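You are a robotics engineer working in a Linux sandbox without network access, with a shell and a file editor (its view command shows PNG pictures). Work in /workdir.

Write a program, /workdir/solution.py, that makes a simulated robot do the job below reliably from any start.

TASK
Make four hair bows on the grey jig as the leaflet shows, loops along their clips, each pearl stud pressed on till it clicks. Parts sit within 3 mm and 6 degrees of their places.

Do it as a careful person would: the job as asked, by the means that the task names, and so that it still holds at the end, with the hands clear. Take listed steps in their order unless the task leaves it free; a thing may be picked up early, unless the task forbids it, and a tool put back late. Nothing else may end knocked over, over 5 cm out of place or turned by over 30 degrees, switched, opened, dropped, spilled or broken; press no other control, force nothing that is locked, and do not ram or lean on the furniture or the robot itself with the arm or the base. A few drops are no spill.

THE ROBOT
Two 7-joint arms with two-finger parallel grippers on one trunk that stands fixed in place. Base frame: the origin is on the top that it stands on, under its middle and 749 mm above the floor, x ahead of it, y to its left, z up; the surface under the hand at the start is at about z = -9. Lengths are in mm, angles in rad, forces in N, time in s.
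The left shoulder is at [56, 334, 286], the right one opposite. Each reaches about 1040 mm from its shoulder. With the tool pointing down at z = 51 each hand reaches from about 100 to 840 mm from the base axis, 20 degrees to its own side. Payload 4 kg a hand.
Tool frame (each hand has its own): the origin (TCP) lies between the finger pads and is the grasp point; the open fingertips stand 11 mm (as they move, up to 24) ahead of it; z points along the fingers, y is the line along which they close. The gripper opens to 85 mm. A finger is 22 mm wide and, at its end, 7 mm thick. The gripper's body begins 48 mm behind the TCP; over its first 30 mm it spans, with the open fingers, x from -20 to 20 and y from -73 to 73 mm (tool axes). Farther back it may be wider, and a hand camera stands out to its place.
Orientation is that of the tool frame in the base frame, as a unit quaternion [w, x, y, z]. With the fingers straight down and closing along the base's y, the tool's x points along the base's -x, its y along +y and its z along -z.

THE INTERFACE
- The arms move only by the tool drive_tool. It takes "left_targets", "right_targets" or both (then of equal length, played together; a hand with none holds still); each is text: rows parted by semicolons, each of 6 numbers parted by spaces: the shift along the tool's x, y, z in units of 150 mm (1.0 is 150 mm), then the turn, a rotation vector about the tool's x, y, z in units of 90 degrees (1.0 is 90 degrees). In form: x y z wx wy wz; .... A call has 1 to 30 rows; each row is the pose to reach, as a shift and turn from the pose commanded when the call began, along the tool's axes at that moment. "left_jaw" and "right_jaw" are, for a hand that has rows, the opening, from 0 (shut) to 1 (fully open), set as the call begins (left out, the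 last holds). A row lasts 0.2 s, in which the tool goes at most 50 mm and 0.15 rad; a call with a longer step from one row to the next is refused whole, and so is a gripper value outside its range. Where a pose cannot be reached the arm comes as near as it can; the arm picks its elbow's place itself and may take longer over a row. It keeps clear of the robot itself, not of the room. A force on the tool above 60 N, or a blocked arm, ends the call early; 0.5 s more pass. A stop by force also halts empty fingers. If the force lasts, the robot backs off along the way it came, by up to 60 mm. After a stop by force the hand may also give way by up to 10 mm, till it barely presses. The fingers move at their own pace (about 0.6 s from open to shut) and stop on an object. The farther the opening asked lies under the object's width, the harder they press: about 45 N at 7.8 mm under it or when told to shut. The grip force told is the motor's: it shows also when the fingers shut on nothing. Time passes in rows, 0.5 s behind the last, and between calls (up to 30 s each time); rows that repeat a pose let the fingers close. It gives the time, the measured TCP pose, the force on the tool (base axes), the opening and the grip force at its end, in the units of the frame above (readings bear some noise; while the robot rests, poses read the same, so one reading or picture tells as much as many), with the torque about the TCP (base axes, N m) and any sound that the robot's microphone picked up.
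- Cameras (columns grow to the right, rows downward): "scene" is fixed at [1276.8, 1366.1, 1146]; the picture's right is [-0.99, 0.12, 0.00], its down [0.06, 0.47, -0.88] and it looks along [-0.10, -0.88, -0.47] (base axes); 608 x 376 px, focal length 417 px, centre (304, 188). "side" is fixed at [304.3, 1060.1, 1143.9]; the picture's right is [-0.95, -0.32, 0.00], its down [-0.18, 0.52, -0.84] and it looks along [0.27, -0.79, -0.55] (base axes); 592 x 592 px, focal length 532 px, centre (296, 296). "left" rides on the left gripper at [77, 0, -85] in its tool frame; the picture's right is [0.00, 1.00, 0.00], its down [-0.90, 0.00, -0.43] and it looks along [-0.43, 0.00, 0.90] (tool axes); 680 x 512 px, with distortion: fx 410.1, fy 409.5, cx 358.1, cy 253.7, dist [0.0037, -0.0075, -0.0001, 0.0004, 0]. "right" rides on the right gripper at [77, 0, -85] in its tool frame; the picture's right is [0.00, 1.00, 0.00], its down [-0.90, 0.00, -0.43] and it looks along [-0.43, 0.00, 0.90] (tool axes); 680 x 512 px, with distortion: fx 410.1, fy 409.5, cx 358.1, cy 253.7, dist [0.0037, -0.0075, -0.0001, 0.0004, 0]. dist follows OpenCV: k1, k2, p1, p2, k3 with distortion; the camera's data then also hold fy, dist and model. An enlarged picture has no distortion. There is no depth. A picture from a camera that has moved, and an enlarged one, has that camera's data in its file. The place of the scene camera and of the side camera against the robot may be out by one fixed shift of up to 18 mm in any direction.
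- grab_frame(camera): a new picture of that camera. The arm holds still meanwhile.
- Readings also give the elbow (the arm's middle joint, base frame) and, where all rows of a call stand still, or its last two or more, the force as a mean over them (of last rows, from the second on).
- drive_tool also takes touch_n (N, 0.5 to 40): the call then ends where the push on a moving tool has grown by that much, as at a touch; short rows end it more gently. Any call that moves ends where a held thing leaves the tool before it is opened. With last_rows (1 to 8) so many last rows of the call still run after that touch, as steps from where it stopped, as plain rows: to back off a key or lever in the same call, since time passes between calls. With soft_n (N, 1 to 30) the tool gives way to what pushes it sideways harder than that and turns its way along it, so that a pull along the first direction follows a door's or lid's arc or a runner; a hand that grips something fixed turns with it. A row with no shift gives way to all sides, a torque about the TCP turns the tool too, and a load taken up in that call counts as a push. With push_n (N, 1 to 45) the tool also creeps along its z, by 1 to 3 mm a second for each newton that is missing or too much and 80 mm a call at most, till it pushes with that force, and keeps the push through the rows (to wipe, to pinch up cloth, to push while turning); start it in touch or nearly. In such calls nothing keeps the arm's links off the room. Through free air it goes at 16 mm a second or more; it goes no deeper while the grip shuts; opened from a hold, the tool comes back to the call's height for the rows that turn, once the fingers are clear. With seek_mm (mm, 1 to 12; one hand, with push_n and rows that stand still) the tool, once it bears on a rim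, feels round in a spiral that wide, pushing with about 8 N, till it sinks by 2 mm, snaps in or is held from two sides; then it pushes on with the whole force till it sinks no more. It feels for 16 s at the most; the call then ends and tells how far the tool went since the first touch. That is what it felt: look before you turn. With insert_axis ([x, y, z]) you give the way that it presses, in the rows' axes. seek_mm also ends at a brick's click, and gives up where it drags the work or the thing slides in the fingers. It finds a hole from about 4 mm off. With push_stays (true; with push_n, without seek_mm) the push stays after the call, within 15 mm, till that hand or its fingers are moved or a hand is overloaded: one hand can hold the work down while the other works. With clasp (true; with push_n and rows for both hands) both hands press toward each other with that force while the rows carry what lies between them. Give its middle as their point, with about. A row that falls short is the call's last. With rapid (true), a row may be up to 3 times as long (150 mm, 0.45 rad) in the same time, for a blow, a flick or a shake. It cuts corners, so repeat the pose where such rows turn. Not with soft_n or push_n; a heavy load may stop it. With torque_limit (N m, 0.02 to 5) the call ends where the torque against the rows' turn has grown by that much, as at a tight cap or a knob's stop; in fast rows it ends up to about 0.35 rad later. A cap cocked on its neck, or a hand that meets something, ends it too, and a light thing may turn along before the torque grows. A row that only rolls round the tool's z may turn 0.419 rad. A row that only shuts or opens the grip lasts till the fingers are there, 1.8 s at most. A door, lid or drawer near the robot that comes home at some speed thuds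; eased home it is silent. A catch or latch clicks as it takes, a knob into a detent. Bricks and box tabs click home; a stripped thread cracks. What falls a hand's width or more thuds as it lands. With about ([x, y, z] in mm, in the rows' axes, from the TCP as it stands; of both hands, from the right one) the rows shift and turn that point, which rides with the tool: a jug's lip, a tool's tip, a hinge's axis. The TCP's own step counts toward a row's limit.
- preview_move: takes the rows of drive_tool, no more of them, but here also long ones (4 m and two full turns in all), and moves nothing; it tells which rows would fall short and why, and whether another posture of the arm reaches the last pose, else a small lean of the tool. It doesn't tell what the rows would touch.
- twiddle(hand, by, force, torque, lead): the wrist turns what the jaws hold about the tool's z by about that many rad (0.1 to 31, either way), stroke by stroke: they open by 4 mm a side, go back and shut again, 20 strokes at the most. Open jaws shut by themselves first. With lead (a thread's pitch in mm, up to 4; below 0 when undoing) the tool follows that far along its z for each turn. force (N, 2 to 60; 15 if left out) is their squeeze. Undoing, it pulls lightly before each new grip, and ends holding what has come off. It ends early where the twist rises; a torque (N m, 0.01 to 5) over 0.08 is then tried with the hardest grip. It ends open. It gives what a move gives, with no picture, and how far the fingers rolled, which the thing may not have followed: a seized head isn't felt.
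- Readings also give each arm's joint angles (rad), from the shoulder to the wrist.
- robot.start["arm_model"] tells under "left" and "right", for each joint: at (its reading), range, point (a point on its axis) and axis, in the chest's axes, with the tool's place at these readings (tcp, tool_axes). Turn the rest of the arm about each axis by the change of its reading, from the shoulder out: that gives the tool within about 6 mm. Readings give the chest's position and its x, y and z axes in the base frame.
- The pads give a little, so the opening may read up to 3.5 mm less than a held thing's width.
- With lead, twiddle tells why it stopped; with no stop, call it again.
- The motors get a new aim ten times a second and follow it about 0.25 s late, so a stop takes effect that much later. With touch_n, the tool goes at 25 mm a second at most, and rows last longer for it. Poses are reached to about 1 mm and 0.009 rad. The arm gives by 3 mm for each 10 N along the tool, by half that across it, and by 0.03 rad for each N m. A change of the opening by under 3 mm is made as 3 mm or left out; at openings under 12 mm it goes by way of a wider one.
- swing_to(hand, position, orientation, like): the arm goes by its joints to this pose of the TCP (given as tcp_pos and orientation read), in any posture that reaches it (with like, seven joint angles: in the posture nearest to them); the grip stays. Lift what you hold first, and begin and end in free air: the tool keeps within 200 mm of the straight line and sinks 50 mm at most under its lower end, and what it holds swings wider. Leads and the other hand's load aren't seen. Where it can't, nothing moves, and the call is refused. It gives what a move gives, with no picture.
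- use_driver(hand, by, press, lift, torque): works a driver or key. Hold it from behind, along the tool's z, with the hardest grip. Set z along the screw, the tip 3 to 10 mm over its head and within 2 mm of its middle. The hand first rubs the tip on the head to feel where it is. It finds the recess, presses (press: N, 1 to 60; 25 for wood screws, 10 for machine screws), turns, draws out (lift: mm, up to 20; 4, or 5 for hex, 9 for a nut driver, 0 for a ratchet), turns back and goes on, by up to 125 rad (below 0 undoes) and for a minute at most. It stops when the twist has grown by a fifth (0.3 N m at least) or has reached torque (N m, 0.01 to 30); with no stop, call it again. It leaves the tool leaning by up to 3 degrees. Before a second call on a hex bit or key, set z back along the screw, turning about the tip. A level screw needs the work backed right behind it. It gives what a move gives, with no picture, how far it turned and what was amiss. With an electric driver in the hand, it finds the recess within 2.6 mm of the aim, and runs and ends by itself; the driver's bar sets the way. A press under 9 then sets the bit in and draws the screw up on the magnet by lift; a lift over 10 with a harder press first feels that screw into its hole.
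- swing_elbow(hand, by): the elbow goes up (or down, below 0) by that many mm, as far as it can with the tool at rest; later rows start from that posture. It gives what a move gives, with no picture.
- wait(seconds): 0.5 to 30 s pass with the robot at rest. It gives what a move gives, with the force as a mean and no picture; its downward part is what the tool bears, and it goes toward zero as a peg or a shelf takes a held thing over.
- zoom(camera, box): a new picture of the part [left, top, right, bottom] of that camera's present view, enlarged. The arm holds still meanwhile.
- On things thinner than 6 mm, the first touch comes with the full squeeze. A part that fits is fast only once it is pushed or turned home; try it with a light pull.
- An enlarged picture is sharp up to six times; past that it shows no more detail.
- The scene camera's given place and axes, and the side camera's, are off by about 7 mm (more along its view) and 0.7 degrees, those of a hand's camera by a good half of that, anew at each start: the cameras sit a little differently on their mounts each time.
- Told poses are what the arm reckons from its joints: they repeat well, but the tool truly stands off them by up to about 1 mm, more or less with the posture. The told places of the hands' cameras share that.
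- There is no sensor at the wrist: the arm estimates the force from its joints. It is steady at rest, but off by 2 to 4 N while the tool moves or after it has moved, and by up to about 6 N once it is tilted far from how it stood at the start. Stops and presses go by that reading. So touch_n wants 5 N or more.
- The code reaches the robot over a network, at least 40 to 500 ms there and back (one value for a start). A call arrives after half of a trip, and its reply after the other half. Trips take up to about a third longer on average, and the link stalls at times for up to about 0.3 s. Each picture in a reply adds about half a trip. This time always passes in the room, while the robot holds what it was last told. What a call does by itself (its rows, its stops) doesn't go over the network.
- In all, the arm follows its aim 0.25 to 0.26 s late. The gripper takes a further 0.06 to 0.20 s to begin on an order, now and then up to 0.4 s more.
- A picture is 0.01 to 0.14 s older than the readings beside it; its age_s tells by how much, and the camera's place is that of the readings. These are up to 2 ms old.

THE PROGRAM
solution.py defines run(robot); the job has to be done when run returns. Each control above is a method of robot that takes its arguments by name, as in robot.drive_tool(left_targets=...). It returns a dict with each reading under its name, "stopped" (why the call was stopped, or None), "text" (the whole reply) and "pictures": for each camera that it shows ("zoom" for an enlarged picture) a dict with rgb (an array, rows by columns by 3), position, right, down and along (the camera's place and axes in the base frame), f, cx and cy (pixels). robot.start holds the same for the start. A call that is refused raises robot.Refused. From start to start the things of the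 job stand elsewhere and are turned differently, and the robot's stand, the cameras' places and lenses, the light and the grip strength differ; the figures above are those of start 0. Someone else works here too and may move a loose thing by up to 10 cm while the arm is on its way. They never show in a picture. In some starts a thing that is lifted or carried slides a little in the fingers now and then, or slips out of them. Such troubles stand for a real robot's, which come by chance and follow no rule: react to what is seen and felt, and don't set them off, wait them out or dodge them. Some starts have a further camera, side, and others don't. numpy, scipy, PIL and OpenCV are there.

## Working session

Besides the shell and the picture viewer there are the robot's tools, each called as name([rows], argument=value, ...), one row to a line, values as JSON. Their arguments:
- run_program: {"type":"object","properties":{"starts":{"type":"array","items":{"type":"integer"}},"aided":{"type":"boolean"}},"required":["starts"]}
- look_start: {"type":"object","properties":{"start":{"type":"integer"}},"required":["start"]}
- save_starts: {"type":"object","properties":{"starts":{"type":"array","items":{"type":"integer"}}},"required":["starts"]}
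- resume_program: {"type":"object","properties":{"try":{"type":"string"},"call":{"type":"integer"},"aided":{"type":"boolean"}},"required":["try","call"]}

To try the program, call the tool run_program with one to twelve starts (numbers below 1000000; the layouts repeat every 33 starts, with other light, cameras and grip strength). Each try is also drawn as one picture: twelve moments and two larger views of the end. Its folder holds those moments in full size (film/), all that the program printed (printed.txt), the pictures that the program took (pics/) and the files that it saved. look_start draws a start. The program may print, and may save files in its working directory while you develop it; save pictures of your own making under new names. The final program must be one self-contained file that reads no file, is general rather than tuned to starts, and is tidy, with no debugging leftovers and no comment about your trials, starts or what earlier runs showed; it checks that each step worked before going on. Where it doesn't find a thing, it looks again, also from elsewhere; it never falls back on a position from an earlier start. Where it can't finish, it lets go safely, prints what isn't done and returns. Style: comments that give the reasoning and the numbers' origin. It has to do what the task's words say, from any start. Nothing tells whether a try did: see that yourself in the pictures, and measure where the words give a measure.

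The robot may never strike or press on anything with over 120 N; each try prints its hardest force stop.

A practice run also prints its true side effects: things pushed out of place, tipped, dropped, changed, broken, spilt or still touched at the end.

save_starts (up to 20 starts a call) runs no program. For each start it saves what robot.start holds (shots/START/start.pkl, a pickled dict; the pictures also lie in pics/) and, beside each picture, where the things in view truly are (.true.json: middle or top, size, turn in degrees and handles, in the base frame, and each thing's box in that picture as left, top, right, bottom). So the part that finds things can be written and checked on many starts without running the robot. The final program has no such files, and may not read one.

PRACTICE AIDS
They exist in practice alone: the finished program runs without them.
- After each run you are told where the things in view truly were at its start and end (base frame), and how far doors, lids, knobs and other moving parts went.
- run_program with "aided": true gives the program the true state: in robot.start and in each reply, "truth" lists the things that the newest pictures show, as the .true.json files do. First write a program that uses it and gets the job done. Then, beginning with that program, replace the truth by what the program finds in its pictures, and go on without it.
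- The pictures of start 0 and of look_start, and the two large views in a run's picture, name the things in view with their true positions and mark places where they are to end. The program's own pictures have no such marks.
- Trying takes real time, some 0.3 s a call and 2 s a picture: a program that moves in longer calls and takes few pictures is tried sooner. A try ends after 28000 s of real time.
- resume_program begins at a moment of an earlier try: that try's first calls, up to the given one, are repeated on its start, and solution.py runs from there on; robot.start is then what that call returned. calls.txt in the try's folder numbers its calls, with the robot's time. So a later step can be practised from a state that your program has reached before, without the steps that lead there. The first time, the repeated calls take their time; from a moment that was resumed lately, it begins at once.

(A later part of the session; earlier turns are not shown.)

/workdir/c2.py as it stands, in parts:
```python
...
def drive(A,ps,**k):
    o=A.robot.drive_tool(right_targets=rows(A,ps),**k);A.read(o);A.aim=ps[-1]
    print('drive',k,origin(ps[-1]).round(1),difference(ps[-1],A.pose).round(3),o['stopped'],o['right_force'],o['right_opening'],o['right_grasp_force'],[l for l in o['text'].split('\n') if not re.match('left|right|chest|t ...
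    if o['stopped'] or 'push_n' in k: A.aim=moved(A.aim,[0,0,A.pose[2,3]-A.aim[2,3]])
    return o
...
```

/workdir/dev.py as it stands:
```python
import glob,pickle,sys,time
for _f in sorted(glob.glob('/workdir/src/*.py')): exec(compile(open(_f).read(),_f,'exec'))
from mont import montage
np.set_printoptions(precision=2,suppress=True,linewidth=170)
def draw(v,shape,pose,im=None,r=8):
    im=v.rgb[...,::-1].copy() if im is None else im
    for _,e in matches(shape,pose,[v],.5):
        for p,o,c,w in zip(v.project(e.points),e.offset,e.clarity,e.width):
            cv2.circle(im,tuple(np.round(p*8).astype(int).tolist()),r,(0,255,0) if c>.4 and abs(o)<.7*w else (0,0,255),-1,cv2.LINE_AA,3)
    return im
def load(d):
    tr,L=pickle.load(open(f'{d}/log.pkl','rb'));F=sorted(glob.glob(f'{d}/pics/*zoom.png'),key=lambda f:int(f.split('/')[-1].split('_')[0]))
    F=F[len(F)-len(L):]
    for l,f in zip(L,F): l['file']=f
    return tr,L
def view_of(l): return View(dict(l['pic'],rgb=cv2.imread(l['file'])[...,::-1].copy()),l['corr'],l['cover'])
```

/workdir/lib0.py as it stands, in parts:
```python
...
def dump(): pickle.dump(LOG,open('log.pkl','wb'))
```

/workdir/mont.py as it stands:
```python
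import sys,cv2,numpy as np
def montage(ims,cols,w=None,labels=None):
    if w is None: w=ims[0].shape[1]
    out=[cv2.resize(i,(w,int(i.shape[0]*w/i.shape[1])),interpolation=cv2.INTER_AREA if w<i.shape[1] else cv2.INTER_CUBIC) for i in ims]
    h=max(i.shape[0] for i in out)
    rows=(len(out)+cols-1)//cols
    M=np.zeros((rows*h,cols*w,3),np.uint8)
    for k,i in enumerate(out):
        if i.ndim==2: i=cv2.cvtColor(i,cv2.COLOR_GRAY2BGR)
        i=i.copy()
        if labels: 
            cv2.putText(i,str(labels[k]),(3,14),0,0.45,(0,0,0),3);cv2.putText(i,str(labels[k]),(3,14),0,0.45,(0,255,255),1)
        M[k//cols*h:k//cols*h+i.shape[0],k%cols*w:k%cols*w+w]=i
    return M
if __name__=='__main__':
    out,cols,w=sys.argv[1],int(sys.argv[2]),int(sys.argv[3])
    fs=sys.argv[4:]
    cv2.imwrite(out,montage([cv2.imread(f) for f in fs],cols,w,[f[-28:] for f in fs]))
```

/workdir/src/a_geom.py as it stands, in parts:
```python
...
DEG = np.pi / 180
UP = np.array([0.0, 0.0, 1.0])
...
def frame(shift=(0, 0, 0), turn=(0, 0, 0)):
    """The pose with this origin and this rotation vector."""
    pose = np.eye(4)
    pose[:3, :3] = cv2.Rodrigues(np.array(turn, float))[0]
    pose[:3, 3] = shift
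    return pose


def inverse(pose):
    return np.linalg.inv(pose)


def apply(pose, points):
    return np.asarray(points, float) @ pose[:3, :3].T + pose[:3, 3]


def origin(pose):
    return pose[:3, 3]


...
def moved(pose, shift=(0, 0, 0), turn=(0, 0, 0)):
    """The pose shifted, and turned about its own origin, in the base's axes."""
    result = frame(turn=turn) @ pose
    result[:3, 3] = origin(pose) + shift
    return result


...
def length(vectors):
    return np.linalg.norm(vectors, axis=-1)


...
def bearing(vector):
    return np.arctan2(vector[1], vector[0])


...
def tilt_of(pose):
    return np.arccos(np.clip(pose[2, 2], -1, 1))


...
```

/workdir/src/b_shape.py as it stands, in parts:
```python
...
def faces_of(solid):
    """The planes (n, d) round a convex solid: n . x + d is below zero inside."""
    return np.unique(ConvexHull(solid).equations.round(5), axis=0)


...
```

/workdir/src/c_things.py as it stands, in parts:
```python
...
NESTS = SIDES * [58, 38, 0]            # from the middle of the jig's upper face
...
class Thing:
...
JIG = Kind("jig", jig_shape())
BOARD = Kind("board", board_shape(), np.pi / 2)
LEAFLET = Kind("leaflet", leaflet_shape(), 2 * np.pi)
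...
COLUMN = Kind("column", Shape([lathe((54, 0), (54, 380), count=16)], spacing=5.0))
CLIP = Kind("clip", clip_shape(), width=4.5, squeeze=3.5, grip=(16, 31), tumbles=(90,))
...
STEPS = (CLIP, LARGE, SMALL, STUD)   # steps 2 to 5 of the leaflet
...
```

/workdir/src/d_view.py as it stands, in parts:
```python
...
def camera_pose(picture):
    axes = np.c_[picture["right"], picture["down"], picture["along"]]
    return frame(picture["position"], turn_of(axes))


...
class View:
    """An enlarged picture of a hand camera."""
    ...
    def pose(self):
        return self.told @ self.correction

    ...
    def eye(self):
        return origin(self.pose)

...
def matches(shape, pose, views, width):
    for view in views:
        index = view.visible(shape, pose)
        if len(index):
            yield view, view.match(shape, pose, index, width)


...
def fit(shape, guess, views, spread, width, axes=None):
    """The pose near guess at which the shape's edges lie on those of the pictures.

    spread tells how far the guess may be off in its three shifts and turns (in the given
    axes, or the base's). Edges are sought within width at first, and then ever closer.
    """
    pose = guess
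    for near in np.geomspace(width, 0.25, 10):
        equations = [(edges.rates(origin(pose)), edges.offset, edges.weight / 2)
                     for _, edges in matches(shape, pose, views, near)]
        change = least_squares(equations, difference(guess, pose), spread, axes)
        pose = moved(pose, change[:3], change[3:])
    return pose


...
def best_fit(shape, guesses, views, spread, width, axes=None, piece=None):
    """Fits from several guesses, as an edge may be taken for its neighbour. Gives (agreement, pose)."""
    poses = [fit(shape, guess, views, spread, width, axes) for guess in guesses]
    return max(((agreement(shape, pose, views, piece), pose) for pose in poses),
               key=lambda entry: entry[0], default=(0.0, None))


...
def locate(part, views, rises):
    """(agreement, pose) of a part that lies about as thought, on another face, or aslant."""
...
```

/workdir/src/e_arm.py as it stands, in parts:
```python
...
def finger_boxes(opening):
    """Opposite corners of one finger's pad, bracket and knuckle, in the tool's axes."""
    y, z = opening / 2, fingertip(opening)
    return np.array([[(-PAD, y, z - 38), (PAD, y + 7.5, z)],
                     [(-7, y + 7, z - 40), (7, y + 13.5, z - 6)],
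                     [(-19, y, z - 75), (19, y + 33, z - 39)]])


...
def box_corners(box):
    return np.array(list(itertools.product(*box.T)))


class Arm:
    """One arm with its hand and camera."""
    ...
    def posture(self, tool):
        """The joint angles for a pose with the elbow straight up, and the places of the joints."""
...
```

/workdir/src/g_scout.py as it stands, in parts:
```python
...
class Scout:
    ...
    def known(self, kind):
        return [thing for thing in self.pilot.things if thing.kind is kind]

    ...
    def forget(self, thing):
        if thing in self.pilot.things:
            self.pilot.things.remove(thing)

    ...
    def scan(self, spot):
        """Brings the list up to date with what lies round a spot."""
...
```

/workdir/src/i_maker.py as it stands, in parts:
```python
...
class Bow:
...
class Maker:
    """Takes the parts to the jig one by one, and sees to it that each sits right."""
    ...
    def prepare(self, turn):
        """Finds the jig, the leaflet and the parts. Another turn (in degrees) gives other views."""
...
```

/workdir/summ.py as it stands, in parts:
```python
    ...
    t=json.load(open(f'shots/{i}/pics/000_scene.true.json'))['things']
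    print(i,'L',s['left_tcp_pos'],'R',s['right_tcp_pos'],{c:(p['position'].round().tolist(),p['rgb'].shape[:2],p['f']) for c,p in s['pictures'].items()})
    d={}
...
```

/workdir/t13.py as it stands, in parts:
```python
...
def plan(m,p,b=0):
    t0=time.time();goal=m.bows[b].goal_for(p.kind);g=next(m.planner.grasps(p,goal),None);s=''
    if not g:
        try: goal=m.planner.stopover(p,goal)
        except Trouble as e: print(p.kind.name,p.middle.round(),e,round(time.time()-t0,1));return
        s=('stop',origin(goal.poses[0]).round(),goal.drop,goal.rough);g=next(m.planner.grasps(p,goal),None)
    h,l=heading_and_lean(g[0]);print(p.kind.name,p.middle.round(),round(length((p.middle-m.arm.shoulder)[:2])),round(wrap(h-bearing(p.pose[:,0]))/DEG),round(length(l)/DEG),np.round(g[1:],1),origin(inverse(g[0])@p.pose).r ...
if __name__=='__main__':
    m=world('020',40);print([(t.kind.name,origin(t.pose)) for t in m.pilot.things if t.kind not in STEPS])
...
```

```bash
cd /workdir && cat > replay.py <<'EOF'
# replays the pictures of a clean run through the current source, up to the first divergence
from dev import *
import json,io
class Diverged(BaseException): pass
class Mock:
    class Refused(Exception): pass
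    def __init__(s,d):
        s.d='runs/'+d;n=int(d.split('start')[1])
        s.start=pickle.load(open(f'shots/{n}/start.pkl','rb'))
        s.F=sorted(glob.glob(s.d+'/pics/*zoom.png'),key=lambda f:int(f.split('/')[-1].split('_')[0]));s.i=0;s.opening=85.
    def pic(s,i):
        p=json.load(open(s.F[i][:-3]+'json'));p['rgb']=cv2.imread(s.F[i])[...,::-1].copy();return p
    def reply(s,pose):
        return {'right_orientation':np.roll(Rotation.from_matrix(pose[:3,:3]).as_quat(),1),'right_tcp_pos':origin(pose),'stopped':None,'text':'','right_joint angles':s.arm.posture(pose)[0],'right_opening':s.opening,'right_force':[0,0,0]}
    def drive_tool(s,right_targets,right_jaw=None,**k):
        r=np.array(right_targets.split(';')[-1].split(),float)
        if right_jaw is not None: s.opening=right_jaw*85
        return s.reply(s.arm.aim@frame(r[:3]*150,r[3:]*90*DEG))
    def swing_to(s,position,orientation,**k): return s.reply(frame(position,Rotation.from_quat(np.roll(orientation,-1)).as_rotvec()))
    def preview_move(s,**k): return {'text':''}
    def zoom(s,camera,box):
        p=s.pic(s.i);want=s.arm.pose@s.arm.mount
        f=s.arm.focal*p['rgb'].shape[1]/(box[2]-box[0])
        if length(origin(want)-p['position'])>8 or abs(f/p['f']-1)>.1: raise Diverged(f"{s.i} {origin(want)} {p['position']} {f} {p['f']}")
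        s.i+=1;return {'pictures':{'zoom':p}}
    def view(s,i):
        p=s.pic(i);s.arm.pose=camera_pose(p)@inverse(s.arm.mount)
        fingers=[faces_of(apply(s.arm.pose,box_corners(b)*[1,sd,1])) for b in finger_boxes(85)+[[[-0.7],[0.7]]] for sd in (1,-1)]
        return View(p,s.arm.correction,fingers)
def T(*a): return ''
import dev;dev.T=T
def replay(d,quiet=True):
    r=Mock(d);r.arm=Arm(r,'right');m=Maker(r.arm);m.pilot.things.append(Thing(COLUMN,frame((56,334,0))))
    with contextlib.redirect_stdout(io.StringIO() if quiet else sys.stdout):
        try: m.prepare(0);e='done'
        except Diverged as x: e=x
    print(e,r.i)
    for t in m.pilot.things: print(t.kind.name,t.middle if t.kind in STEPS else origin(t.pose),round(bearing(t.pose[:,0])/DEG,1),round(tilt_of(t.pose)/DEG))
    return r,m
def save(d,r,m): pickle.dump((r.arm.correction,[(t.kind.name,t.pose,t.colour) for t in m.pilot.things],m.pilot.table,r.i),open(f'tmp/{d}.pkl','wb'))
def restore(d):
    r=Mock(d);r.arm=Arm(r,'right');m=Maker(r.arm);c,th,m.pilot.table,r.i=pickle.load(open(f'tmp/{d}.pkl','rb'));r.arm.correction[:]=c
    K={k.name:k for k in (*STEPS,JIG,BOARD,LEAFLET,COLUMN)};m.pilot.things+=[Thing(K[n],p,c) for n,p,c in th]
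    jig=m.scout.jig=m.scout.known(JIG)[0];m.scout.leaflet=m.scout.known(LEAFLET)[0];m.scout.surveyed=True
    m.bows=[Bow(i,frame(origin(jig.pose),bearing(jig.pose[:,0])*UP)@frame(n),[]) for i,n in enumerate(NESTS)]
    return r,m
if __name__=='__main__':
    for d in sys.argv[1:]: save(d,*replay(d))
EOF
ls shots; grep -n "DBG" src/*.py | cut -c1-170
```

```text
0
1
10
11
12
13
14
15
16
17
18
19
2
3
33
34
35
36
37
38
39
4
40
41
42
43
44
45
46
47
48
49
5
50
51
52
6
7
8
9
src/g_scout.py:65:        print("DBG spot", kind.name, round(score, 2), score and origin(pose))
src/g_scout.py:102:        print("DBG cal", np.round(scores, 2), origin(self.jig.pose), origin(self.arm.correction))
src/g_scout.py:119:            print("DBG read", agreement(PRINT.shape, pose, [view], piece=0), origin(pose) - origin(leaflet.pose))
src/g_scout.py:134:        print("DBG dots", np.trace(unlike), np.trace(np.roll(unlike, 2, axis=1)))
src/g_scout.py:179:                print("DBG gone", thing.kind.name, thing.middle)
src/g_scout.py:239:            print("DBG cand", kind.name, reach, part.middle.round(), round(tilt_of(part.pose) / DEG), np.round([score, agreement(shape, part.pose, [vie
src/g_scout.py:263:            print("DBG conf", part.kind.name, part.middle.round(), np.round([origin(part.pose)[2] - self.pilot.table, rated[-1][0]], 2), T(part))
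src/g_scout.py:268:                print("DBG new", part.kind.name, part.middle.round())
src/g_scout.py:297:        print("DBG measure", part.kind.name, len(views), origin(pose), np.round([origin(pose)[2] - self.pilot.table, tilt_of(pose) / DEG, score], 2), T
src/g_scout.py:303:            print("DBG flat", round(score, 2), T(Thing(part.kind, pose)))
src/i_maker.py:21:        print("DBG grasp", origin(tool), round(heading_and_lean(tool)[0] / DEG), heading_and_lean(tool)[1][:2] / DEG, opening, origin(inverse(tool) @ pa
src/i_maker.py:28:        print("DBG above", origin(pose) - origin(part.pose), round(score, 2))
src/i_maker.py:43:        print("DBG shut", arm.opening, arm.robot.last["right_grasp_force"], origin(held))
src/i_maker.py:67:        print("DBG load", difference(inverse(arm.pose) @ pose, load.pose) / (1, 1, 1, DEG, DEG, DEG), round(score, 2), arm.opening, T(Thing(load.kind, p
src/i_maker.py:122:            print("DBG turned", round(wide), arm.opening, 0, arm.robot.last["right_grasp_force"], arm.force)
src/i_maker.py:203:        print("DBG leaflet", {k.name: np.array(c).tolist() for k, c in self.colours.items()})
src/i_maker.py:216:            print("DBG colours", np.sort([sum(unlike[k, n] for n, k in enumerate(p)) for p in itertools.permutations(range(len(parts)), 4)])[:2].round(
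src/i_maker.py:243:            print("DBG post", origin(post) - origin(site), round(clear, 2))
src/i_maker.py:252:        print("DBG site", bow.number, origin(site) - origin(bow.site), round(score, 2))
src/i_maker.py:272:                print("DBG down", nudge[:2], difference(self.arm.pose, aim)[:3], self.arm.force, self.arm.opening)
src/i_maker.py:282:            print("DBG misfit", bow.misfit(part) / (1, 1, 1, DEG, DEG, DEG))
src/i_maker.py:291:        print("DBG ====", kind.name, bow.number)
src/i_maker.py:304:                print("DBG stopover", origin(stop.poses[0]), stop.poses[0][:3, 2], stop.drop, stop.rough)
src/i_maker.py:329:            print("DBG yaw", loop.kind.name, np.round([bow.misfit(loop)[5] / DEG, score], 2), T(loop))
src/i_maker.py:356:        print("DBG touch", origin(arm.pose) - origin(tool))
src/i_maker.py:366:            print("DBG push", shift, origin(arm.pose) - origin(tool), arm.force, arm.opening)
src/i_maker.py:393:            self.arm.picture(spots[-1], WHOLE)   # DBG
src/i_maker.py:422:            print("DBG jig", difference(nest, bow.site))
```

save_starts(starts=[85,102])

```text
shots/85: start.pkl, pics/000_scene.true.json, pics/000_right.true.json, pics/000_left.true.json, pics/000_side.true.json
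shots/102: start.pkl, pics/000_scene.true.json, pics/000_right.true.json, pics/000_left.true.json, pics/000_side.true.json
```

```bash
cd /workdir && nproc; (timeout 500 python3 replay.py 028_start85 > tmp/r85.txt 2>&1 &  timeout 500 python3 replay.py 028_start102 > tmp/r102.txt 2>&1; wait); cat tmp/r85.txt tmp/r102.txt
```

```text
2
2 [455.51  95.59 331.65] [455.4, 96.1, 331.9] 852.8073394495412 642.3 2
column [ 56. 334.   0.] 0.0 0
jig [421.03  74.33  11.69] 36.3 0
leaflet [ 313.96 -121.84   -2.46] 132.1 0
2 [508.59 -54.31 325.91] [508.4, -54.8, 325.8] 852.8073394495412 640.1 2
column [ 56. 334.   0.] 0.0 0
jig [469.87 -65.82   5.94] 135.3 0
leaflet [ 340.47 -141.89   -5.32] 132.2 0
```

```bash
cd /workdir && sed -i "s|f=s.arm.focal\*p\['rgb'\].shape\[1\]/(box\[2\]-box\[0\])|f=s.arm.focal*min(p['rgb'].shape[1]/(box[2]-box[0]),p['rgb'].shape[0]/(box[3]-box[1]))|" replay.py; (timeout 500 python3 replay.py 028_start85 > tmp/r85.txt 2>&1 &  timeout 500 python3 replay.py 028_start102 > tmp/r102.txt 2>&1; wait); cat tmp/r85.txt tmp/r102.txt
```

```text
done 64
column [ 56. 334.   0.] 0.0 0
jig [419.34  71.7    9.33] 36.3 0
leaflet [ 313.54 -125.5    -3.13] 132.1 0
board [253.89 230.37  -6.67] 41.1 0
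small loop [305.12 215.62   6.64] 127.1 0
small loop [362.02 241.64   6.36] 134.7 1
small loop [261.67 177.38   6.96] 136.2 0
small loop [217.57 139.44   6.05] 133.2 1
stud [138.17 234.88   9.33] -0.3 0
stud [243.09 266.72   9.31] 0.2 0
stud [146.65 190.28   9.74] 0.0 0
stud [285.79 269.49   9.51] -0.1 0
large loop [ 525.61 -146.39    7.03] 136.5 1
large loop [ 483.52 -186.32    7.  ] 134.4 1
clip [ 466.43 -294.56    1.11] -66.9 89
clip [ 477.51 -290.54   15.03] 116.5 1
board [ 577.68 -158.97   -6.49] 43.5 0
clip [ 660.97 -197.66   23.15] 47.6 0
large loop [ 567.61 -106.37    7.51] 130.5 1
large loop [609.56 -66.57   7.51] 132.7 1
clip [ 689.97 -151.21   22.98] 130.8 1
clip [ 607.04 -233.69   17.31] 134.4 3
done 82
column [ 56. 334.   0.] 0.0 0
jig [468.99 -62.42   8.88] 134.9 0
leaflet [ 340.25 -138.93   -3.23] 131.9 0
board [263.23 164.9   -7.06] 48.1 0
stud [334.65 103.04  10.73] -0.0 0
stud [365.94 139.79   9.36] 0.1 0
stud [174.43 111.09   8.9 ] 0.1 0
small loop [276.95 113.58   7.12] 143.1 0
small loop [354.19 199.97   6.26] 137.1 1
small loop [238.07  70.57   6.58] 140.3 1
stud [325.77 313.81   1.39] -0.2 0
small loop [396.95 277.52  -1.48] 148.2 1
board [ 715.7  -228.47   -7.07] 33.1 0
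large loop [ 715.67 -174.82    7.57] 120.2 1
large loop [ 764.29 -143.3     7.15] 122.3 1
large loop [ 674.43 -241.97    7.09] 144.4 1
large loop [ 595.15 -423.8    -1.33] 139.5 1
clip [ 719.33 -312.19   20.74] 133.2 1
clip [ 779.57 -272.98   21.17] 122.2 0
clip [ 828.68 -241.11   17.71] 120.1 2
```

```bash
cd /workdir && cat > t21.py <<'EOF'
from replay import *
r,m=restore('028_start102')
P=np.array([381,-161,0.]);out=[]
for i,f in enumerate(r.F):
    p=json.load(open(f[:-3]+'json'));c=camera_pose(p)@r.arm.correction;l=apply(inverse(c),P);u=p['f']*l[:2]/l[2]+(p['cx'],p['cy'])
    if l[2]>0 and 20<u[0]<660 and 20<u[1]<490: out.append((i,round(p['f']),round(l[2]),u.round().tolist()))
print(len(out));print([o for o in out if o[0]>100][:60])
EOF
python3 t21.py
```

```text
102
[(130, 676, 451, [416.0, 349.0]), (131, 2473, 451, [343.0, 257.0]), (132, 2444, 451, [378.0, 272.0]), (133, 2471, 451, [321.0, 269.0]), (134, 2473, 451, [373.0, 342.0]), (135, 2444, 451, [462.0, 350.0]), (136, 2444, 451, [399.0, 308.0]), (137, 2473, 451, [331.0, 281.0]), (138, 2444, 451, [341.0, 260.0]), (139, 2473, 451, [395.0, 274.0]), (140, 2309, 451, [369.0, 268.0]), (141, 2387, 451, [405.0, 341.0]), (142, 2471, 451, [419.0, 311.0]), (143, 676, 461, [390.0, 447.0]), (144, 2444, 461, [339.0, 258.0]), (145, 2473, 461, [466.0, 339.0]), (146, 2444, 461, [426.0, 258.0]), (147, 2473, 461, [460.0, 345.0]), (148, 2444, 461, [341.0, 257.0]), (149, 2473, 461, [472.0, 344.0]), (150, 2473, 461, [469.0, 344.0]), (206, 676, 461, [391.0, 447.0]), (207, 2473, 461, [339.0, 257.0]), (208, 2471, 461, [466.0, 342.0]), (209, 2473, 461, [430.0, 257.0]), (210, 2471, 461, [460.0, 348.0]), (211, 2473, 461, [341.0, 259.0]), (212, 2473, 461, [450.0, 259.0]), (213, 2471, 461, [467.0, 343.0]), (260, 676, 461, [392.0, 448.0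]), (261, 2473, 461, [338.0, 256.0]), (262, 2471, 461, [464.0, 341.0]), (263, 2444, 461, [427.0, 259.0]), (264, 2473, 461, [314.0, 262.0]), (265, 2471, 461, [458.0, 347.0]), (266, 2473, 461, [341.0, 256.0]), (267, 2444, 461, [446.0, 260.0]), (268, 2415, 461, [359.0, 263.0]), (269, 2441, 461, [467.0, 343.0]), (323, 674, 461, [392.0, 448.0]), (324, 2471, 461, [343.0, 250.0]), (325, 2471, 461, [475.0, 341.0]), (326, 2473, 461, [337.0, 244.0]), (327, 2473, 461, [424.0, 268.0]), (328, 2444, 461, [325.0, 253.0]), (329, 2471, 461, [460.0, 347.0]), (330, 2444, 461, [346.0, 249.0]), (331, 2387, 461, [379.0, 244.0]), (332, 2390, 461, [362.0, 249.0]), (333, 2441, 461, [466.0, 345.0]), (392, 676, 461, [391.0, 446.0]), (393, 2471, 461, [342.0, 256.0]), (394, 2473, 461, [465.0, 341.0]), (395, 2444, 461, [428.0, 259.0]), (396, 2471, 461, [462.0, 347.0]), (397, 2471, 461, [343.0, 259.0]), (398, 2473, 461, [472.0, 344.0]), (399, 2471, 461, [448.0, 259.0]), (400, 2473, 461, [469.0, 344.0]), (447, 408, 424, [395.0, 301.0])]
```

```bash
cd /workdir && cat > t22.py <<'EOF'
from replay import *
r,m=restore('028_start102')
N=[130,131,138,143,144,207]
cv2.imwrite('tmp/m.png',montage([r.pic(i)['rgb'][...,::-1].copy() for i in N],3,600,[str(n) for n in N]))
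EOF
python3 t22.py
```

```text
(no output)
```

View /workdir/tmp/m.png

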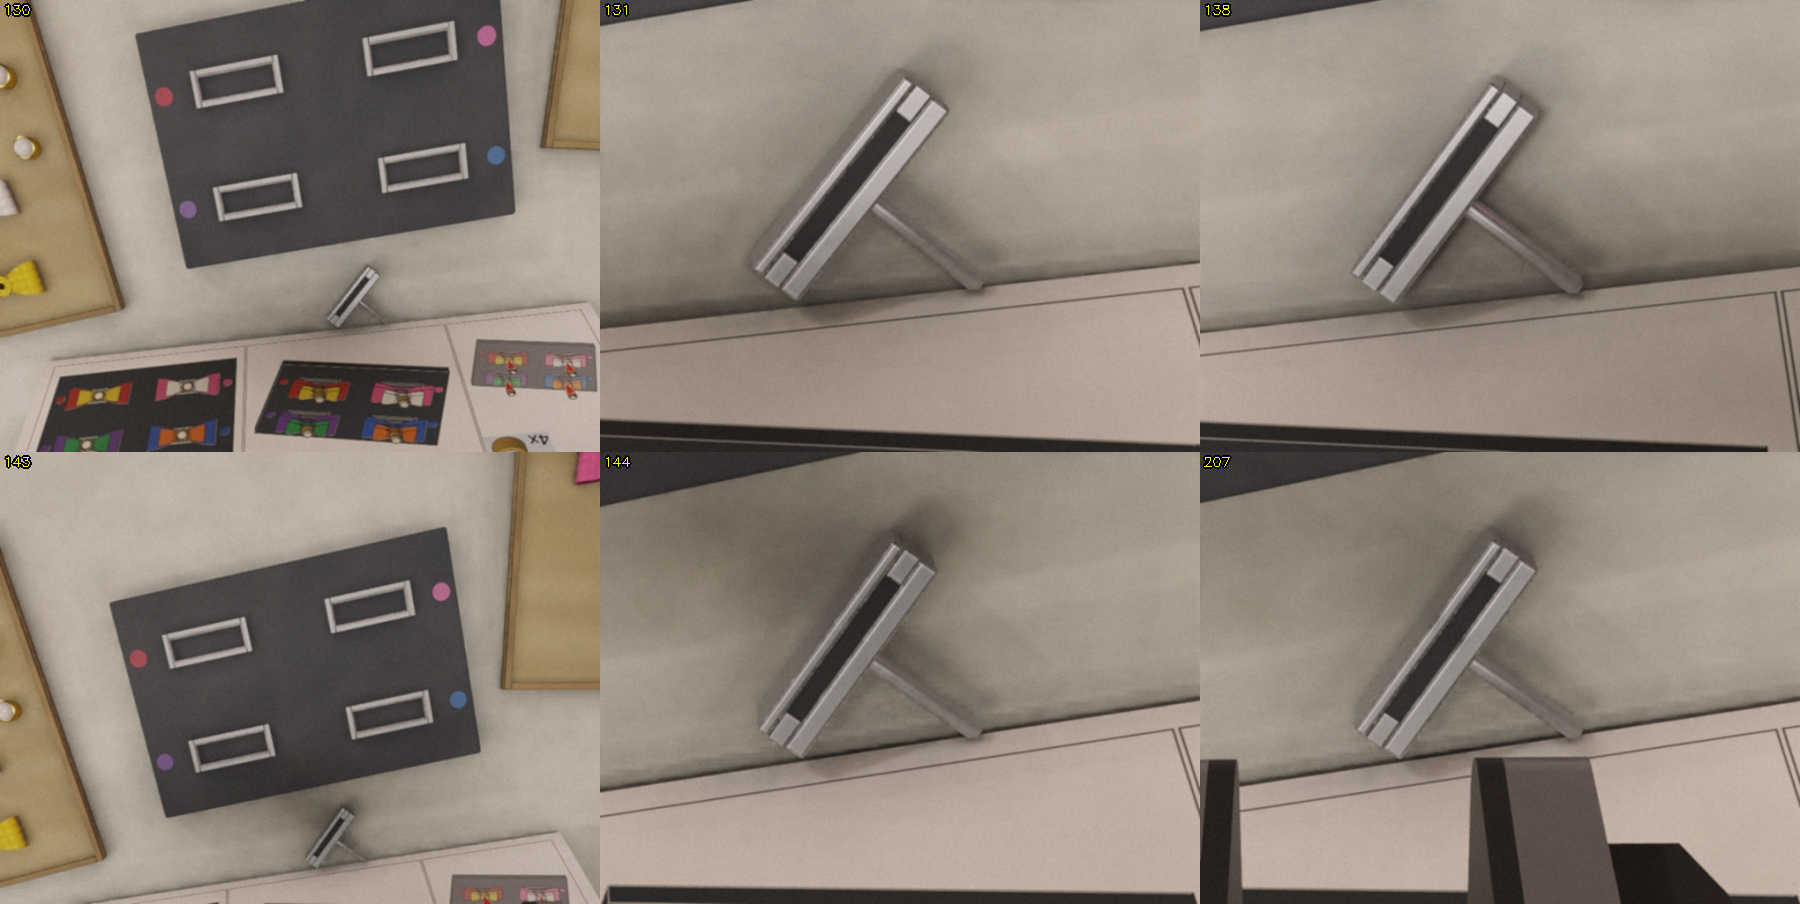

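```bash
cd /workdir && cat > t23.py <<'EOF'
from replay import *
r,m=restore('028_start102')
S=m.scout
S.forget(S.known(CLIP)[0])
def rescan(i):
    r.i=i+1;v=r.view(i);r.arm.aim=r.arm.pose
    ray=v.pose[:3,:3]@np.r_[(np.array(v.rgb.shape[1::-1])/2-v.centre)/v.focal,1]
    spot=v.eye+ray*(m.pilot.table+8-v.eye[2])/ray[2];print('spot',spot)
    v.cover+=S.leaflet.solids
    S.overlook=lambda *a:v
    r.arm.joints=r.arm.posture(r.arm.pose)[0]
    try:S.scan(spot)
    except Diverged as e: print('div',e)
for i in map(int,sys.argv[1:]): rescan(i)
for i in list(range(130,152)): print(i,r.pic(i)['position'],end=' ')
EOF
python3 t23.py 130 143 206 2>&1 | cut -c1-900
```

```text
spot [401.11 -84.56   0.88]
DBG cand clip 220 [ 381. -160.    2.] 90 [0.55 0.69 0.59 0.42] 
DBG cand clip 220 [ 381. -149.   17.] 0 [0.49 0.48 0.59 0.15] 
DBG cand clip 130 [ 377. -143.   20.] 23 [0.63 0.52 0.4  0.51] 
div 134 [ 471.66 -131.09  438.97] [431.1, -74.2, 440.2] 2475.0741176470588 2473.3
spot [469.69 -63.2    0.88]
DBG cand clip 220 [ 383. -162.    4.] 90 [0.51 0.38 0.43 0.3 ] 
DBG cand clip 130 [ 382. -139.   35.] 19 [0.48 0.48 0.32 0.45] 
DBG cand clip 130 [ 381. -133.    2.] 101 [0.44 0.4  0.4  0.01] 
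div 147 [ 507.36 -120.86  441.07] [469.0, -62.3, 441.1] 2475.0741176470588 2473.3
spot [468.92 -62.99   0.88]
DBG cand stud 220 [ 398. -149.    7.] 90 [0.44 0.36 0.29 0.32] 
DBG cand clip 220 [ 382. -160.    3.] 90 [0.55 0.67 0.55 0.43] 
DBG cand clip 220 [ 385. -129.   16.] 90 [0.44 0.38 0.35 0.  ] 
DBG cand clip 220 [398. -48.  17.] 1 [0.42 0.79 0.   0.  ] 
div 211 [469.6 -62.3 440.7] [508.4, -121.6, 440.2] 2446.2941860465116 2473.3
130 [430.9, -74.2, 440.5] 131 [431.1, -74.2, 440.2] 132 [431.1, -74.2, 440.2] 133 [431.1, -74.2, 440.2] 134 [431.1, -74.2, 440.2] 135 [431.1, -74.2, 440.2] 136 [431.1, -74.2, 440.2] 137 [431.1, -74.2, 440.2] 138 [472.0, -132.2, 438.5] 139 [471.8, -132.1, 438.5] 140 [471.8, -132.1, 438.5] 141 [471.8, -132.1, 438.5] 142 [471.8, -132.1, 438.5] 143 [469.0, -62.3, 441.0] 144 [469.0, -62.3, 441.1] 145 [469.0, -62.3, 441.1] 146 [469.0, -62.3, 441.1] 147 [469.0, -62.3, 441.1] 148 [507.0, -121.2, 440.8] 149 [506.9, -121.0, 440.9] 150 [506.9, -121.0, 440.9] 151 [393.5, 21.8, 432.2] 
```

```bash
cd /workdir && cat > t24.py <<'EOF'
from replay import *
r,m=restore('028_start102')
S=m.scout
p=moved(frame(turn=(90*DEG,0,0)),turn=-2*DEG*UP);p=moved(p,np.array([381,-161,0.])-apply(p,CLIP.shape.middle))
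ims=[]
for a,b in ((131,138),(144,148),(207,211),(261,266)):
    V=[r.view(a),r.view(b)]
    sc,q=locate(Thing(CLIP,p),V,np.arange(0,60,6));print(sc,Thing(CLIP,q).middle,tilt_of(q)/DEG)
    for v in V:
        s,qq=best_fit(CLIP.shape,[q],[v],(1,1,1,.002,.002,.002),1.5,piece=0)
        e=next(matches(CLIP.shape,qq,[v],.5))[1];k=CLIP.shape.piece[e.index]==0
        print(' ',round(s,2),'grain',round(v.grain,2),'post clarity',np.average(e.clarity[k],weights=e.span[k]).round(2),'body',np.average(e.clarity[~k],weights=e.span[~k]).round(2))
        ims.append(draw(v,CLIP.shape,qq,r=8)[60:400,140:500])
cv2.imwrite('tmp/m.png',montage(ims[:4],2,720,list('abcd')))
EOF
python3 t24.py
```

```text
0.47417095667845993 [ 381.51 -160.03    3.42] 91.09155340997432
  0.43 grain 0.7 post clarity 0.49 body 0.87
  0.5 grain 0.71 post clarity 0.7 body 0.89
0.5270848278523026 [ 380.76 -161.64    0.05] 87.2906597929302
  0.4 grain 0.69 post clarity 0.52 body 0.88
  0.66 grain 0.7 post clarity 0.77 body 0.95
0.5801397596893069 [ 380.8  -161.61    0.23] 88.22014773344435
  0.47 grain 0.7 post clarity 0.62 body 0.84
  0.73 grain 0.69 post clarity 0.83 body 0.94
0.5223994097192706 [ 382.21 -160.37    5.11] 89.5617413023442
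  0.45 grain 0.7 post clarity 0.55 body 0.82
  0.59 grain 0.69 post clarity 0.79 body 0.88
```

View /workdir/tmp/m.png

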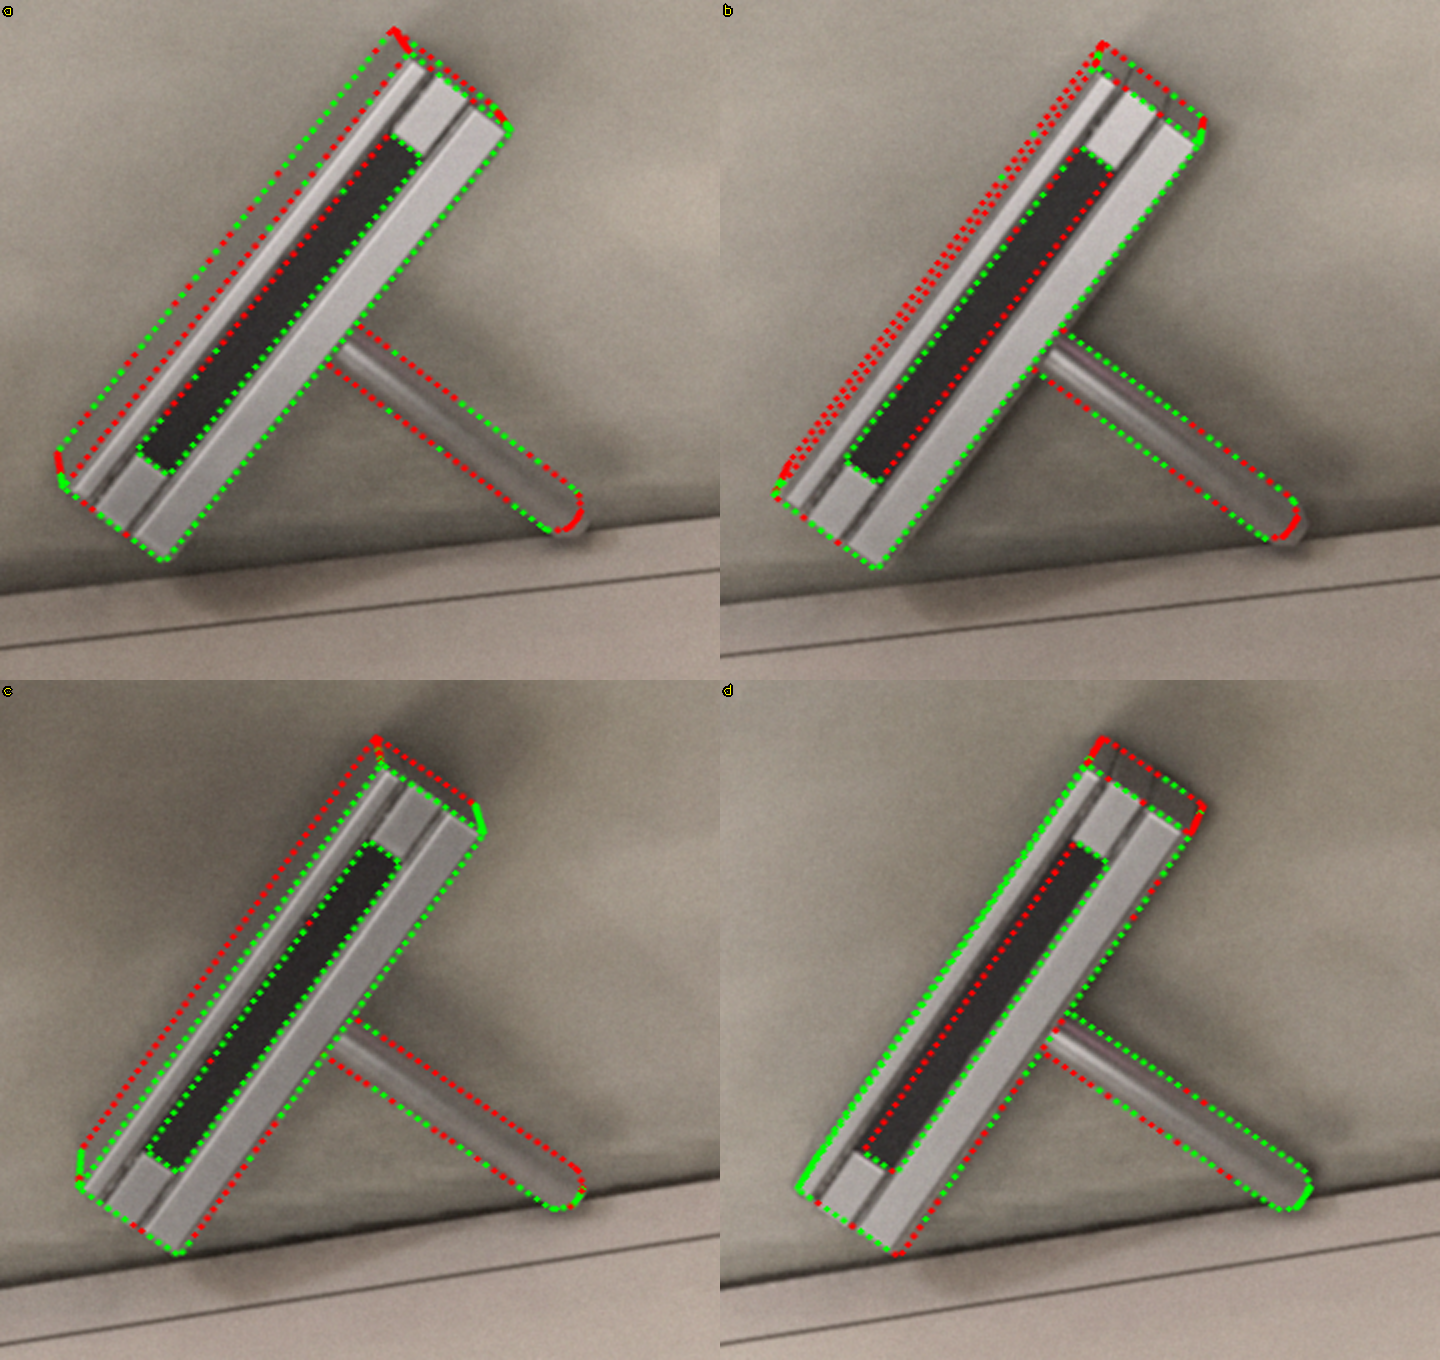

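```bash
cd /workdir && cat > t25.py <<'EOF'
from replay import *
replay(sys.argv[1],quiet=False)
EOF
(timeout 500 python3 t25.py 028_start85 > tmp/r85.txt 2>&1 &  timeout 500 python3 t25.py 028_start102 > tmp/r102.txt 2>&1; wait); grep -h "clip" tmp/r85.txt | grep DBG | cut -c1-100; echo;  grep -h "clip" tmp/r102.txt | grep DBG | cut -c1-100
cat > t26.py <<'EOF'
from replay import *
import t13
r,m=restore('028_start102')
p=moved(frame(turn=(90*DEG,0,0)),turn=-2*DEG*UP);p=Thing(CLIP,moved(p,np.array([381,-161,0.])-apply(p,CLIP.shape.middle)))
sc,p.pose=locate(p,[r.view(207),r.view(211)],np.arange(0,60,6));m.pilot.things.append(p)
t13.plan(m,p)
EOF
python3 t26.py
cat runs/0{19,20,22}_start*/log.txt | grep " conf " | awk '{k=$4; ok=($0 ~ /T\[/)?"near":"far"; match($0,/\] \[[^]]*\]/); s=substr($0,RSTART+3,RLENGTH-4); n=split(s,a," "); b=int(a[2]*20)/20; c[k" "ok" "b]++} END{for(x in c) print x,c[x]}' | sort | awk '{k=$1" "$2; if(k!=p){printf "\n%s:",k;p=k}; printf " %s×%s",$3,$4}'
```

```text
DBG cand clip 220 [-46.  25.  19.] 0 [0.46 0.32 0.32 0.41] 
DBG cand clip 220 [-26.  24.  18.] 0 [0.46 0.38 0.4  0.36] 
DBG cand clip 220 [ 464. -293.    5.] 89 [0.52 0.42 0.57 0.66] 
DBG cand clip 220 [ 489. -281.    6.] 91 [0.42 0.43 0.58 0.04] 
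DBG conf clip [ 466. -295.    1.] [7.37 0.81] 
DBG conf clip [ 478. -291.   15.] [0.7  0.53] 
DBG new clip [ 466. -295.    1.]
DBG new clip [ 478. -291.   15.]
DBG cand clip 220 [ 662. -199.   21.] 0 [0.63 0.52 0.91 0.91] 
DBG cand clip 220 [ 692. -153.   18.] 0 [0.59 0.56 0.81 0.77] 
DBG cand clip 220 [ 607. -234.   18.] 1 [0.53 0.51 0.76 0.73] 
DBG conf clip [ 661. -198.   23.] [8.83 0.87] 
DBG conf clip [ 690. -151.   23.] [8.65 0.72] 
DBG conf clip [ 607. -234.   17.] [3.01 0.67] 
DBG new clip [ 661. -198.   23.]
DBG new clip [ 690. -151.   23.]
DBG new clip [ 607. -234.   17.]

DBG cand clip 220 [-30.  38.  18.] 1 [0.52 0.61 0.64 0.49] 
DBG cand clip 220 [-18.  38.  20.] 1 [0.51 0.56 0.57 0.39] 
DBG conf clip [-16.  36.  38.] [23.99  0.28] 
DBG conf clip [-19.  37.  32.] [17.71  0.26] 
DBG cand clip 220 [ 682. -337.   20.] 1 [0.7  0.73 0.85 0.86] 
DBG cand clip 220 [ 720. -313.   18.] 1 [0.68 0.79 0.84 0.79] 
DBG cand clip 220 [ 781. -273.   18.] 0 [0.48 0.54 0.75 0.65] 
DBG conf clip [ 682. -337.   20.] [6.11 0.44] 
DBG conf clip [ 719. -312.   21.] [6.87 0.68] 
DBG conf clip [ 780. -273.   21.] [7.29 0.67] 
DBG new clip [ 719. -312.   21.]
DBG new clip [ 780. -273.   21.]
DBG cand clip 220 [ 829. -241.   15.] 2 [0.68 0.66 0.69 0.67] 
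DBG cand clip 220 [ 823. -230.   16.] 1 [0.42 0.4  0.42 0.19] 
DBG conf clip [ 829. -241.   18.] [3.85 0.59] 
DBG conf clip [ 829. -241.   18.] [3.75 0.58] 
DBG new clip [ 829. -241.   18.]
DBG cand clip 220 [537. 216.  18.] 1 [0.42 0.55 0.58 0.1 ] 
DBG conf clip [532. 219.  29.] [15.45  0.15] 
DBG cand clip 220 [267. 488.  19.] 1 [0.43 0.56 0.56 0.14] 
DBG conf clip [280. 473.  56.] [42.51  0.04] 
clip [ 381. -162.    0.] 362 -180 3 [11.6 20.6] [-22.6  -6.8  20.9] stop [590.  49.  -0.] 0.0 True 3.7

clip far: 0×7 0.1×2 0.15×14 0.2×17 0.25×7 0.3×7 0.35×17 0.4×17 0.45×3 0.5×3
clip near: 0.45×1 0.5×1 0.55×3 0.6×3 0.65×11 0.7×5 0.75×17 0.8×14 0.85×7
large near: 0.6×1 0.65×1 0.7×3 0.75×11 0.8×27 0.85×14
small near: 0.75×1 0.8×21 0.85×29 0.9×10
stud far: 0.1×1 0.15×7 0.2×10 0.25×6 0.3×9 0.4×2 0.45×4 0.75×1 0.8×1 0.85×8 0.9×4
stud near: 0.8×4 0.85×22 0.9×25
```

```bash
cd /workdir && cat runs/0{17,18,19,20,21,22}_start*/log.txt 2>/dev/null| grep " measure " | awk '{k=$4; ok=($0 ~ /T\[/)?"near":"far"; match($0,/\] \[[^]]*\]/); s=substr($0,RSTART+3,RLENGTH-4); n=split(s,a," "); b=int(a[3]*20)/20; c[k" "ok(a[2]>45?"L":"U")" "b]++} END{for(x in c) print x,c[x]}' | sort | awk '{k=$1" "$2; if(k!=p){printf "\n%s:",k;p=k}; printf " %s×%s",$3,$4}'; echo; grep -H " measure clip" runs/0{17,18,19,20,21,22}_start*/log.txt | grep "T?" | cut -c1-150 | head; grep -H " conf clip" runs/0{19,20,22}_start*/log.txt | grep "T?" | awk '{match($0,/\] \[[^]]*\]/); s=substr($0,RSTART+3,RLENGTH-4); n=split(s,a," "); if(a[2]>0.33 && a[1]>-5 && a[1]<57) print}' | cut -c6-110
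```

```text
runs/018_start17/log.txt: 143.4 #56 measure clip 4 [231.77   1.98   4.82] [12.14 91.57  0.5 ] T?
runs/018_start17/log.txt: 190.5 #64 measure clip 4 [231.82   2.18   5.44] [12.76 91.64  0.48] T?
runs/018_start17/log.txt: 417.7 #106 measure clip 4 [231.82   2.15   5.54] [12.86 91.75  0.51] T?
runs/018_start17/log.txt: 478.6 #114 measure clip 4 [231.91   2.13   5.76] [13.08 91.45  0.51] T?
runs/018_start17/log.txt: 545.0 #123 measure clip 4 [231.89   2.18   5.79] [13.1  91.3   0.52] T?
runs/018_start17/log.txt: 617.7 #132 measure clip 4 [231.89   2.17   5.84] [13.16 91.34  0.52] T?
runs/018_start17/log.txt: 689.9 #141 measure clip 4 [231.72   2.1    4.95] [12.26 91.81  0.52] T?
runs/018_start17/log.txt: 766.3 #150 measure clip 4 [231.86   2.18   5.92] [13.24 91.61  0.52] T?
runs/018_start17/log.txt: 844.9 #159 measure clip 4 [231.9    1.97   5.53] [12.85 91.56  0.5 ] T?
runs/018_start17/log.txt: 923.4 #168 measure clip 4 [231.76   2.15   5.22] [12.54 91.4   0.51] T?
020_start0/log.txt: 137.8 #65 conf clip [-23.  41.  30.] [17.58  0.4 ] T?
020_start0/log.txt: 137.8 #66 conf clip [ -1. -36.  50.] [37.35  0.45] T?
020_start15/log.txt: 107.9 #41 conf clip [-6. 33. 50.] [34.38  0.37] T?
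020_start15/log.txt: 123.3 #48 conf clip [ 48. 287.  13.] [-1.9   0.41] T?
020_start17/log.txt: 110.1 #40 conf clip [246.  17.   3.] [10.98  0.54] T?
020_start19/log.txt: 108.9 #38 conf clip [ 55. 288.  29.] [15.17  0.39] T?
020_start19/log.txt: 125.0 #45 conf clip [ 63. 271.  61.] [46.14  0.36] T?
020_start40/log.txt: 723.1 #184 conf clip [12. 39. 55.] [45.65  0.39] T?
020_start40/log.txt: 765.7 #196 conf clip [-5. 41. 43.] [33.96  0.39] T?
020_start40/log.txt: 765.7 #198 conf clip [ 5. 38. 60.] [52.49  0.35] T?
020_start40/log.txt: 818.1 #213 conf clip [ 1. 40. 49.] [38.25  0.41] T?
020_start40/log.txt:1096.7 #274 conf clip [20. 37. 61.] [55.57  0.41] T?
020_start40/log.txt:1150.0 #292 conf clip [22. 38. 60.] [53.76  0.37] T?
020_start40/log.txt:1150.0 #294 conf clip [ 7. 38. 60.] [51.87  0.38] T?
020_start40/log.txt:1203.2 #315 conf clip [ 5. 39. 53.] [40.33  0.46] T?
020_start40/log.txt:1264.5 #337 conf clip [ 7. 38. 59.] [46.52  0.41] T?
020_start40/log.txt:1496.3 #413 conf clip [ 5. 40. 55.] [46.21  0.39] T?
020_start40/log.txt:1551.9 #428 conf clip [ 6. 39. 57.] [46.75  0.43] T?
020_start40/log.txt:1551.9 #430 conf clip [17. 39. 53.] [47.15  0.37] T?
020_start40/log.txt:1551.9 #431 conf clip [ 7. 39. 54.] [46.17  0.4 ] T?
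020_start40/log.txt:1611.3 #452 conf clip [17. 39. 55.] [49.01  0.37] T?
020_start47/log.txt: 139.4 #60 conf clip [-50.  32.  17.] [3.91 0.47] T?
020_start47/log.txt: 139.4 #61 conf clip [-3. 30. 54.] [41.03  0.54] T?
020_start47/log.txt: 139.4 #62 conf clip [-0. 34. 42.] [28.91  0.41] T?
020_start47/log.txt: 139.4 #63 conf clip [-53.  32.  12.] [-0.58  0.52] T?
020_start47/log.txt: 139.4 #64 conf clip [  8. -44.  48.] [35.6   0.38] T?
022_start40/log.txt: 127.8 #43 conf clip [-34.  35.  24.] [10.92  0.36] T?
022_start73/log.txt: 141.4 #46 conf clip [-11.  29.  30.] [16.85  0.4 ] T?
022_start73/log.txt: 141.4 #47 conf clip [-29.  33.  37.] [24.14  0.42] T?awk: cmd. line:1: error: attempt to use non-function `ok' in function call
```

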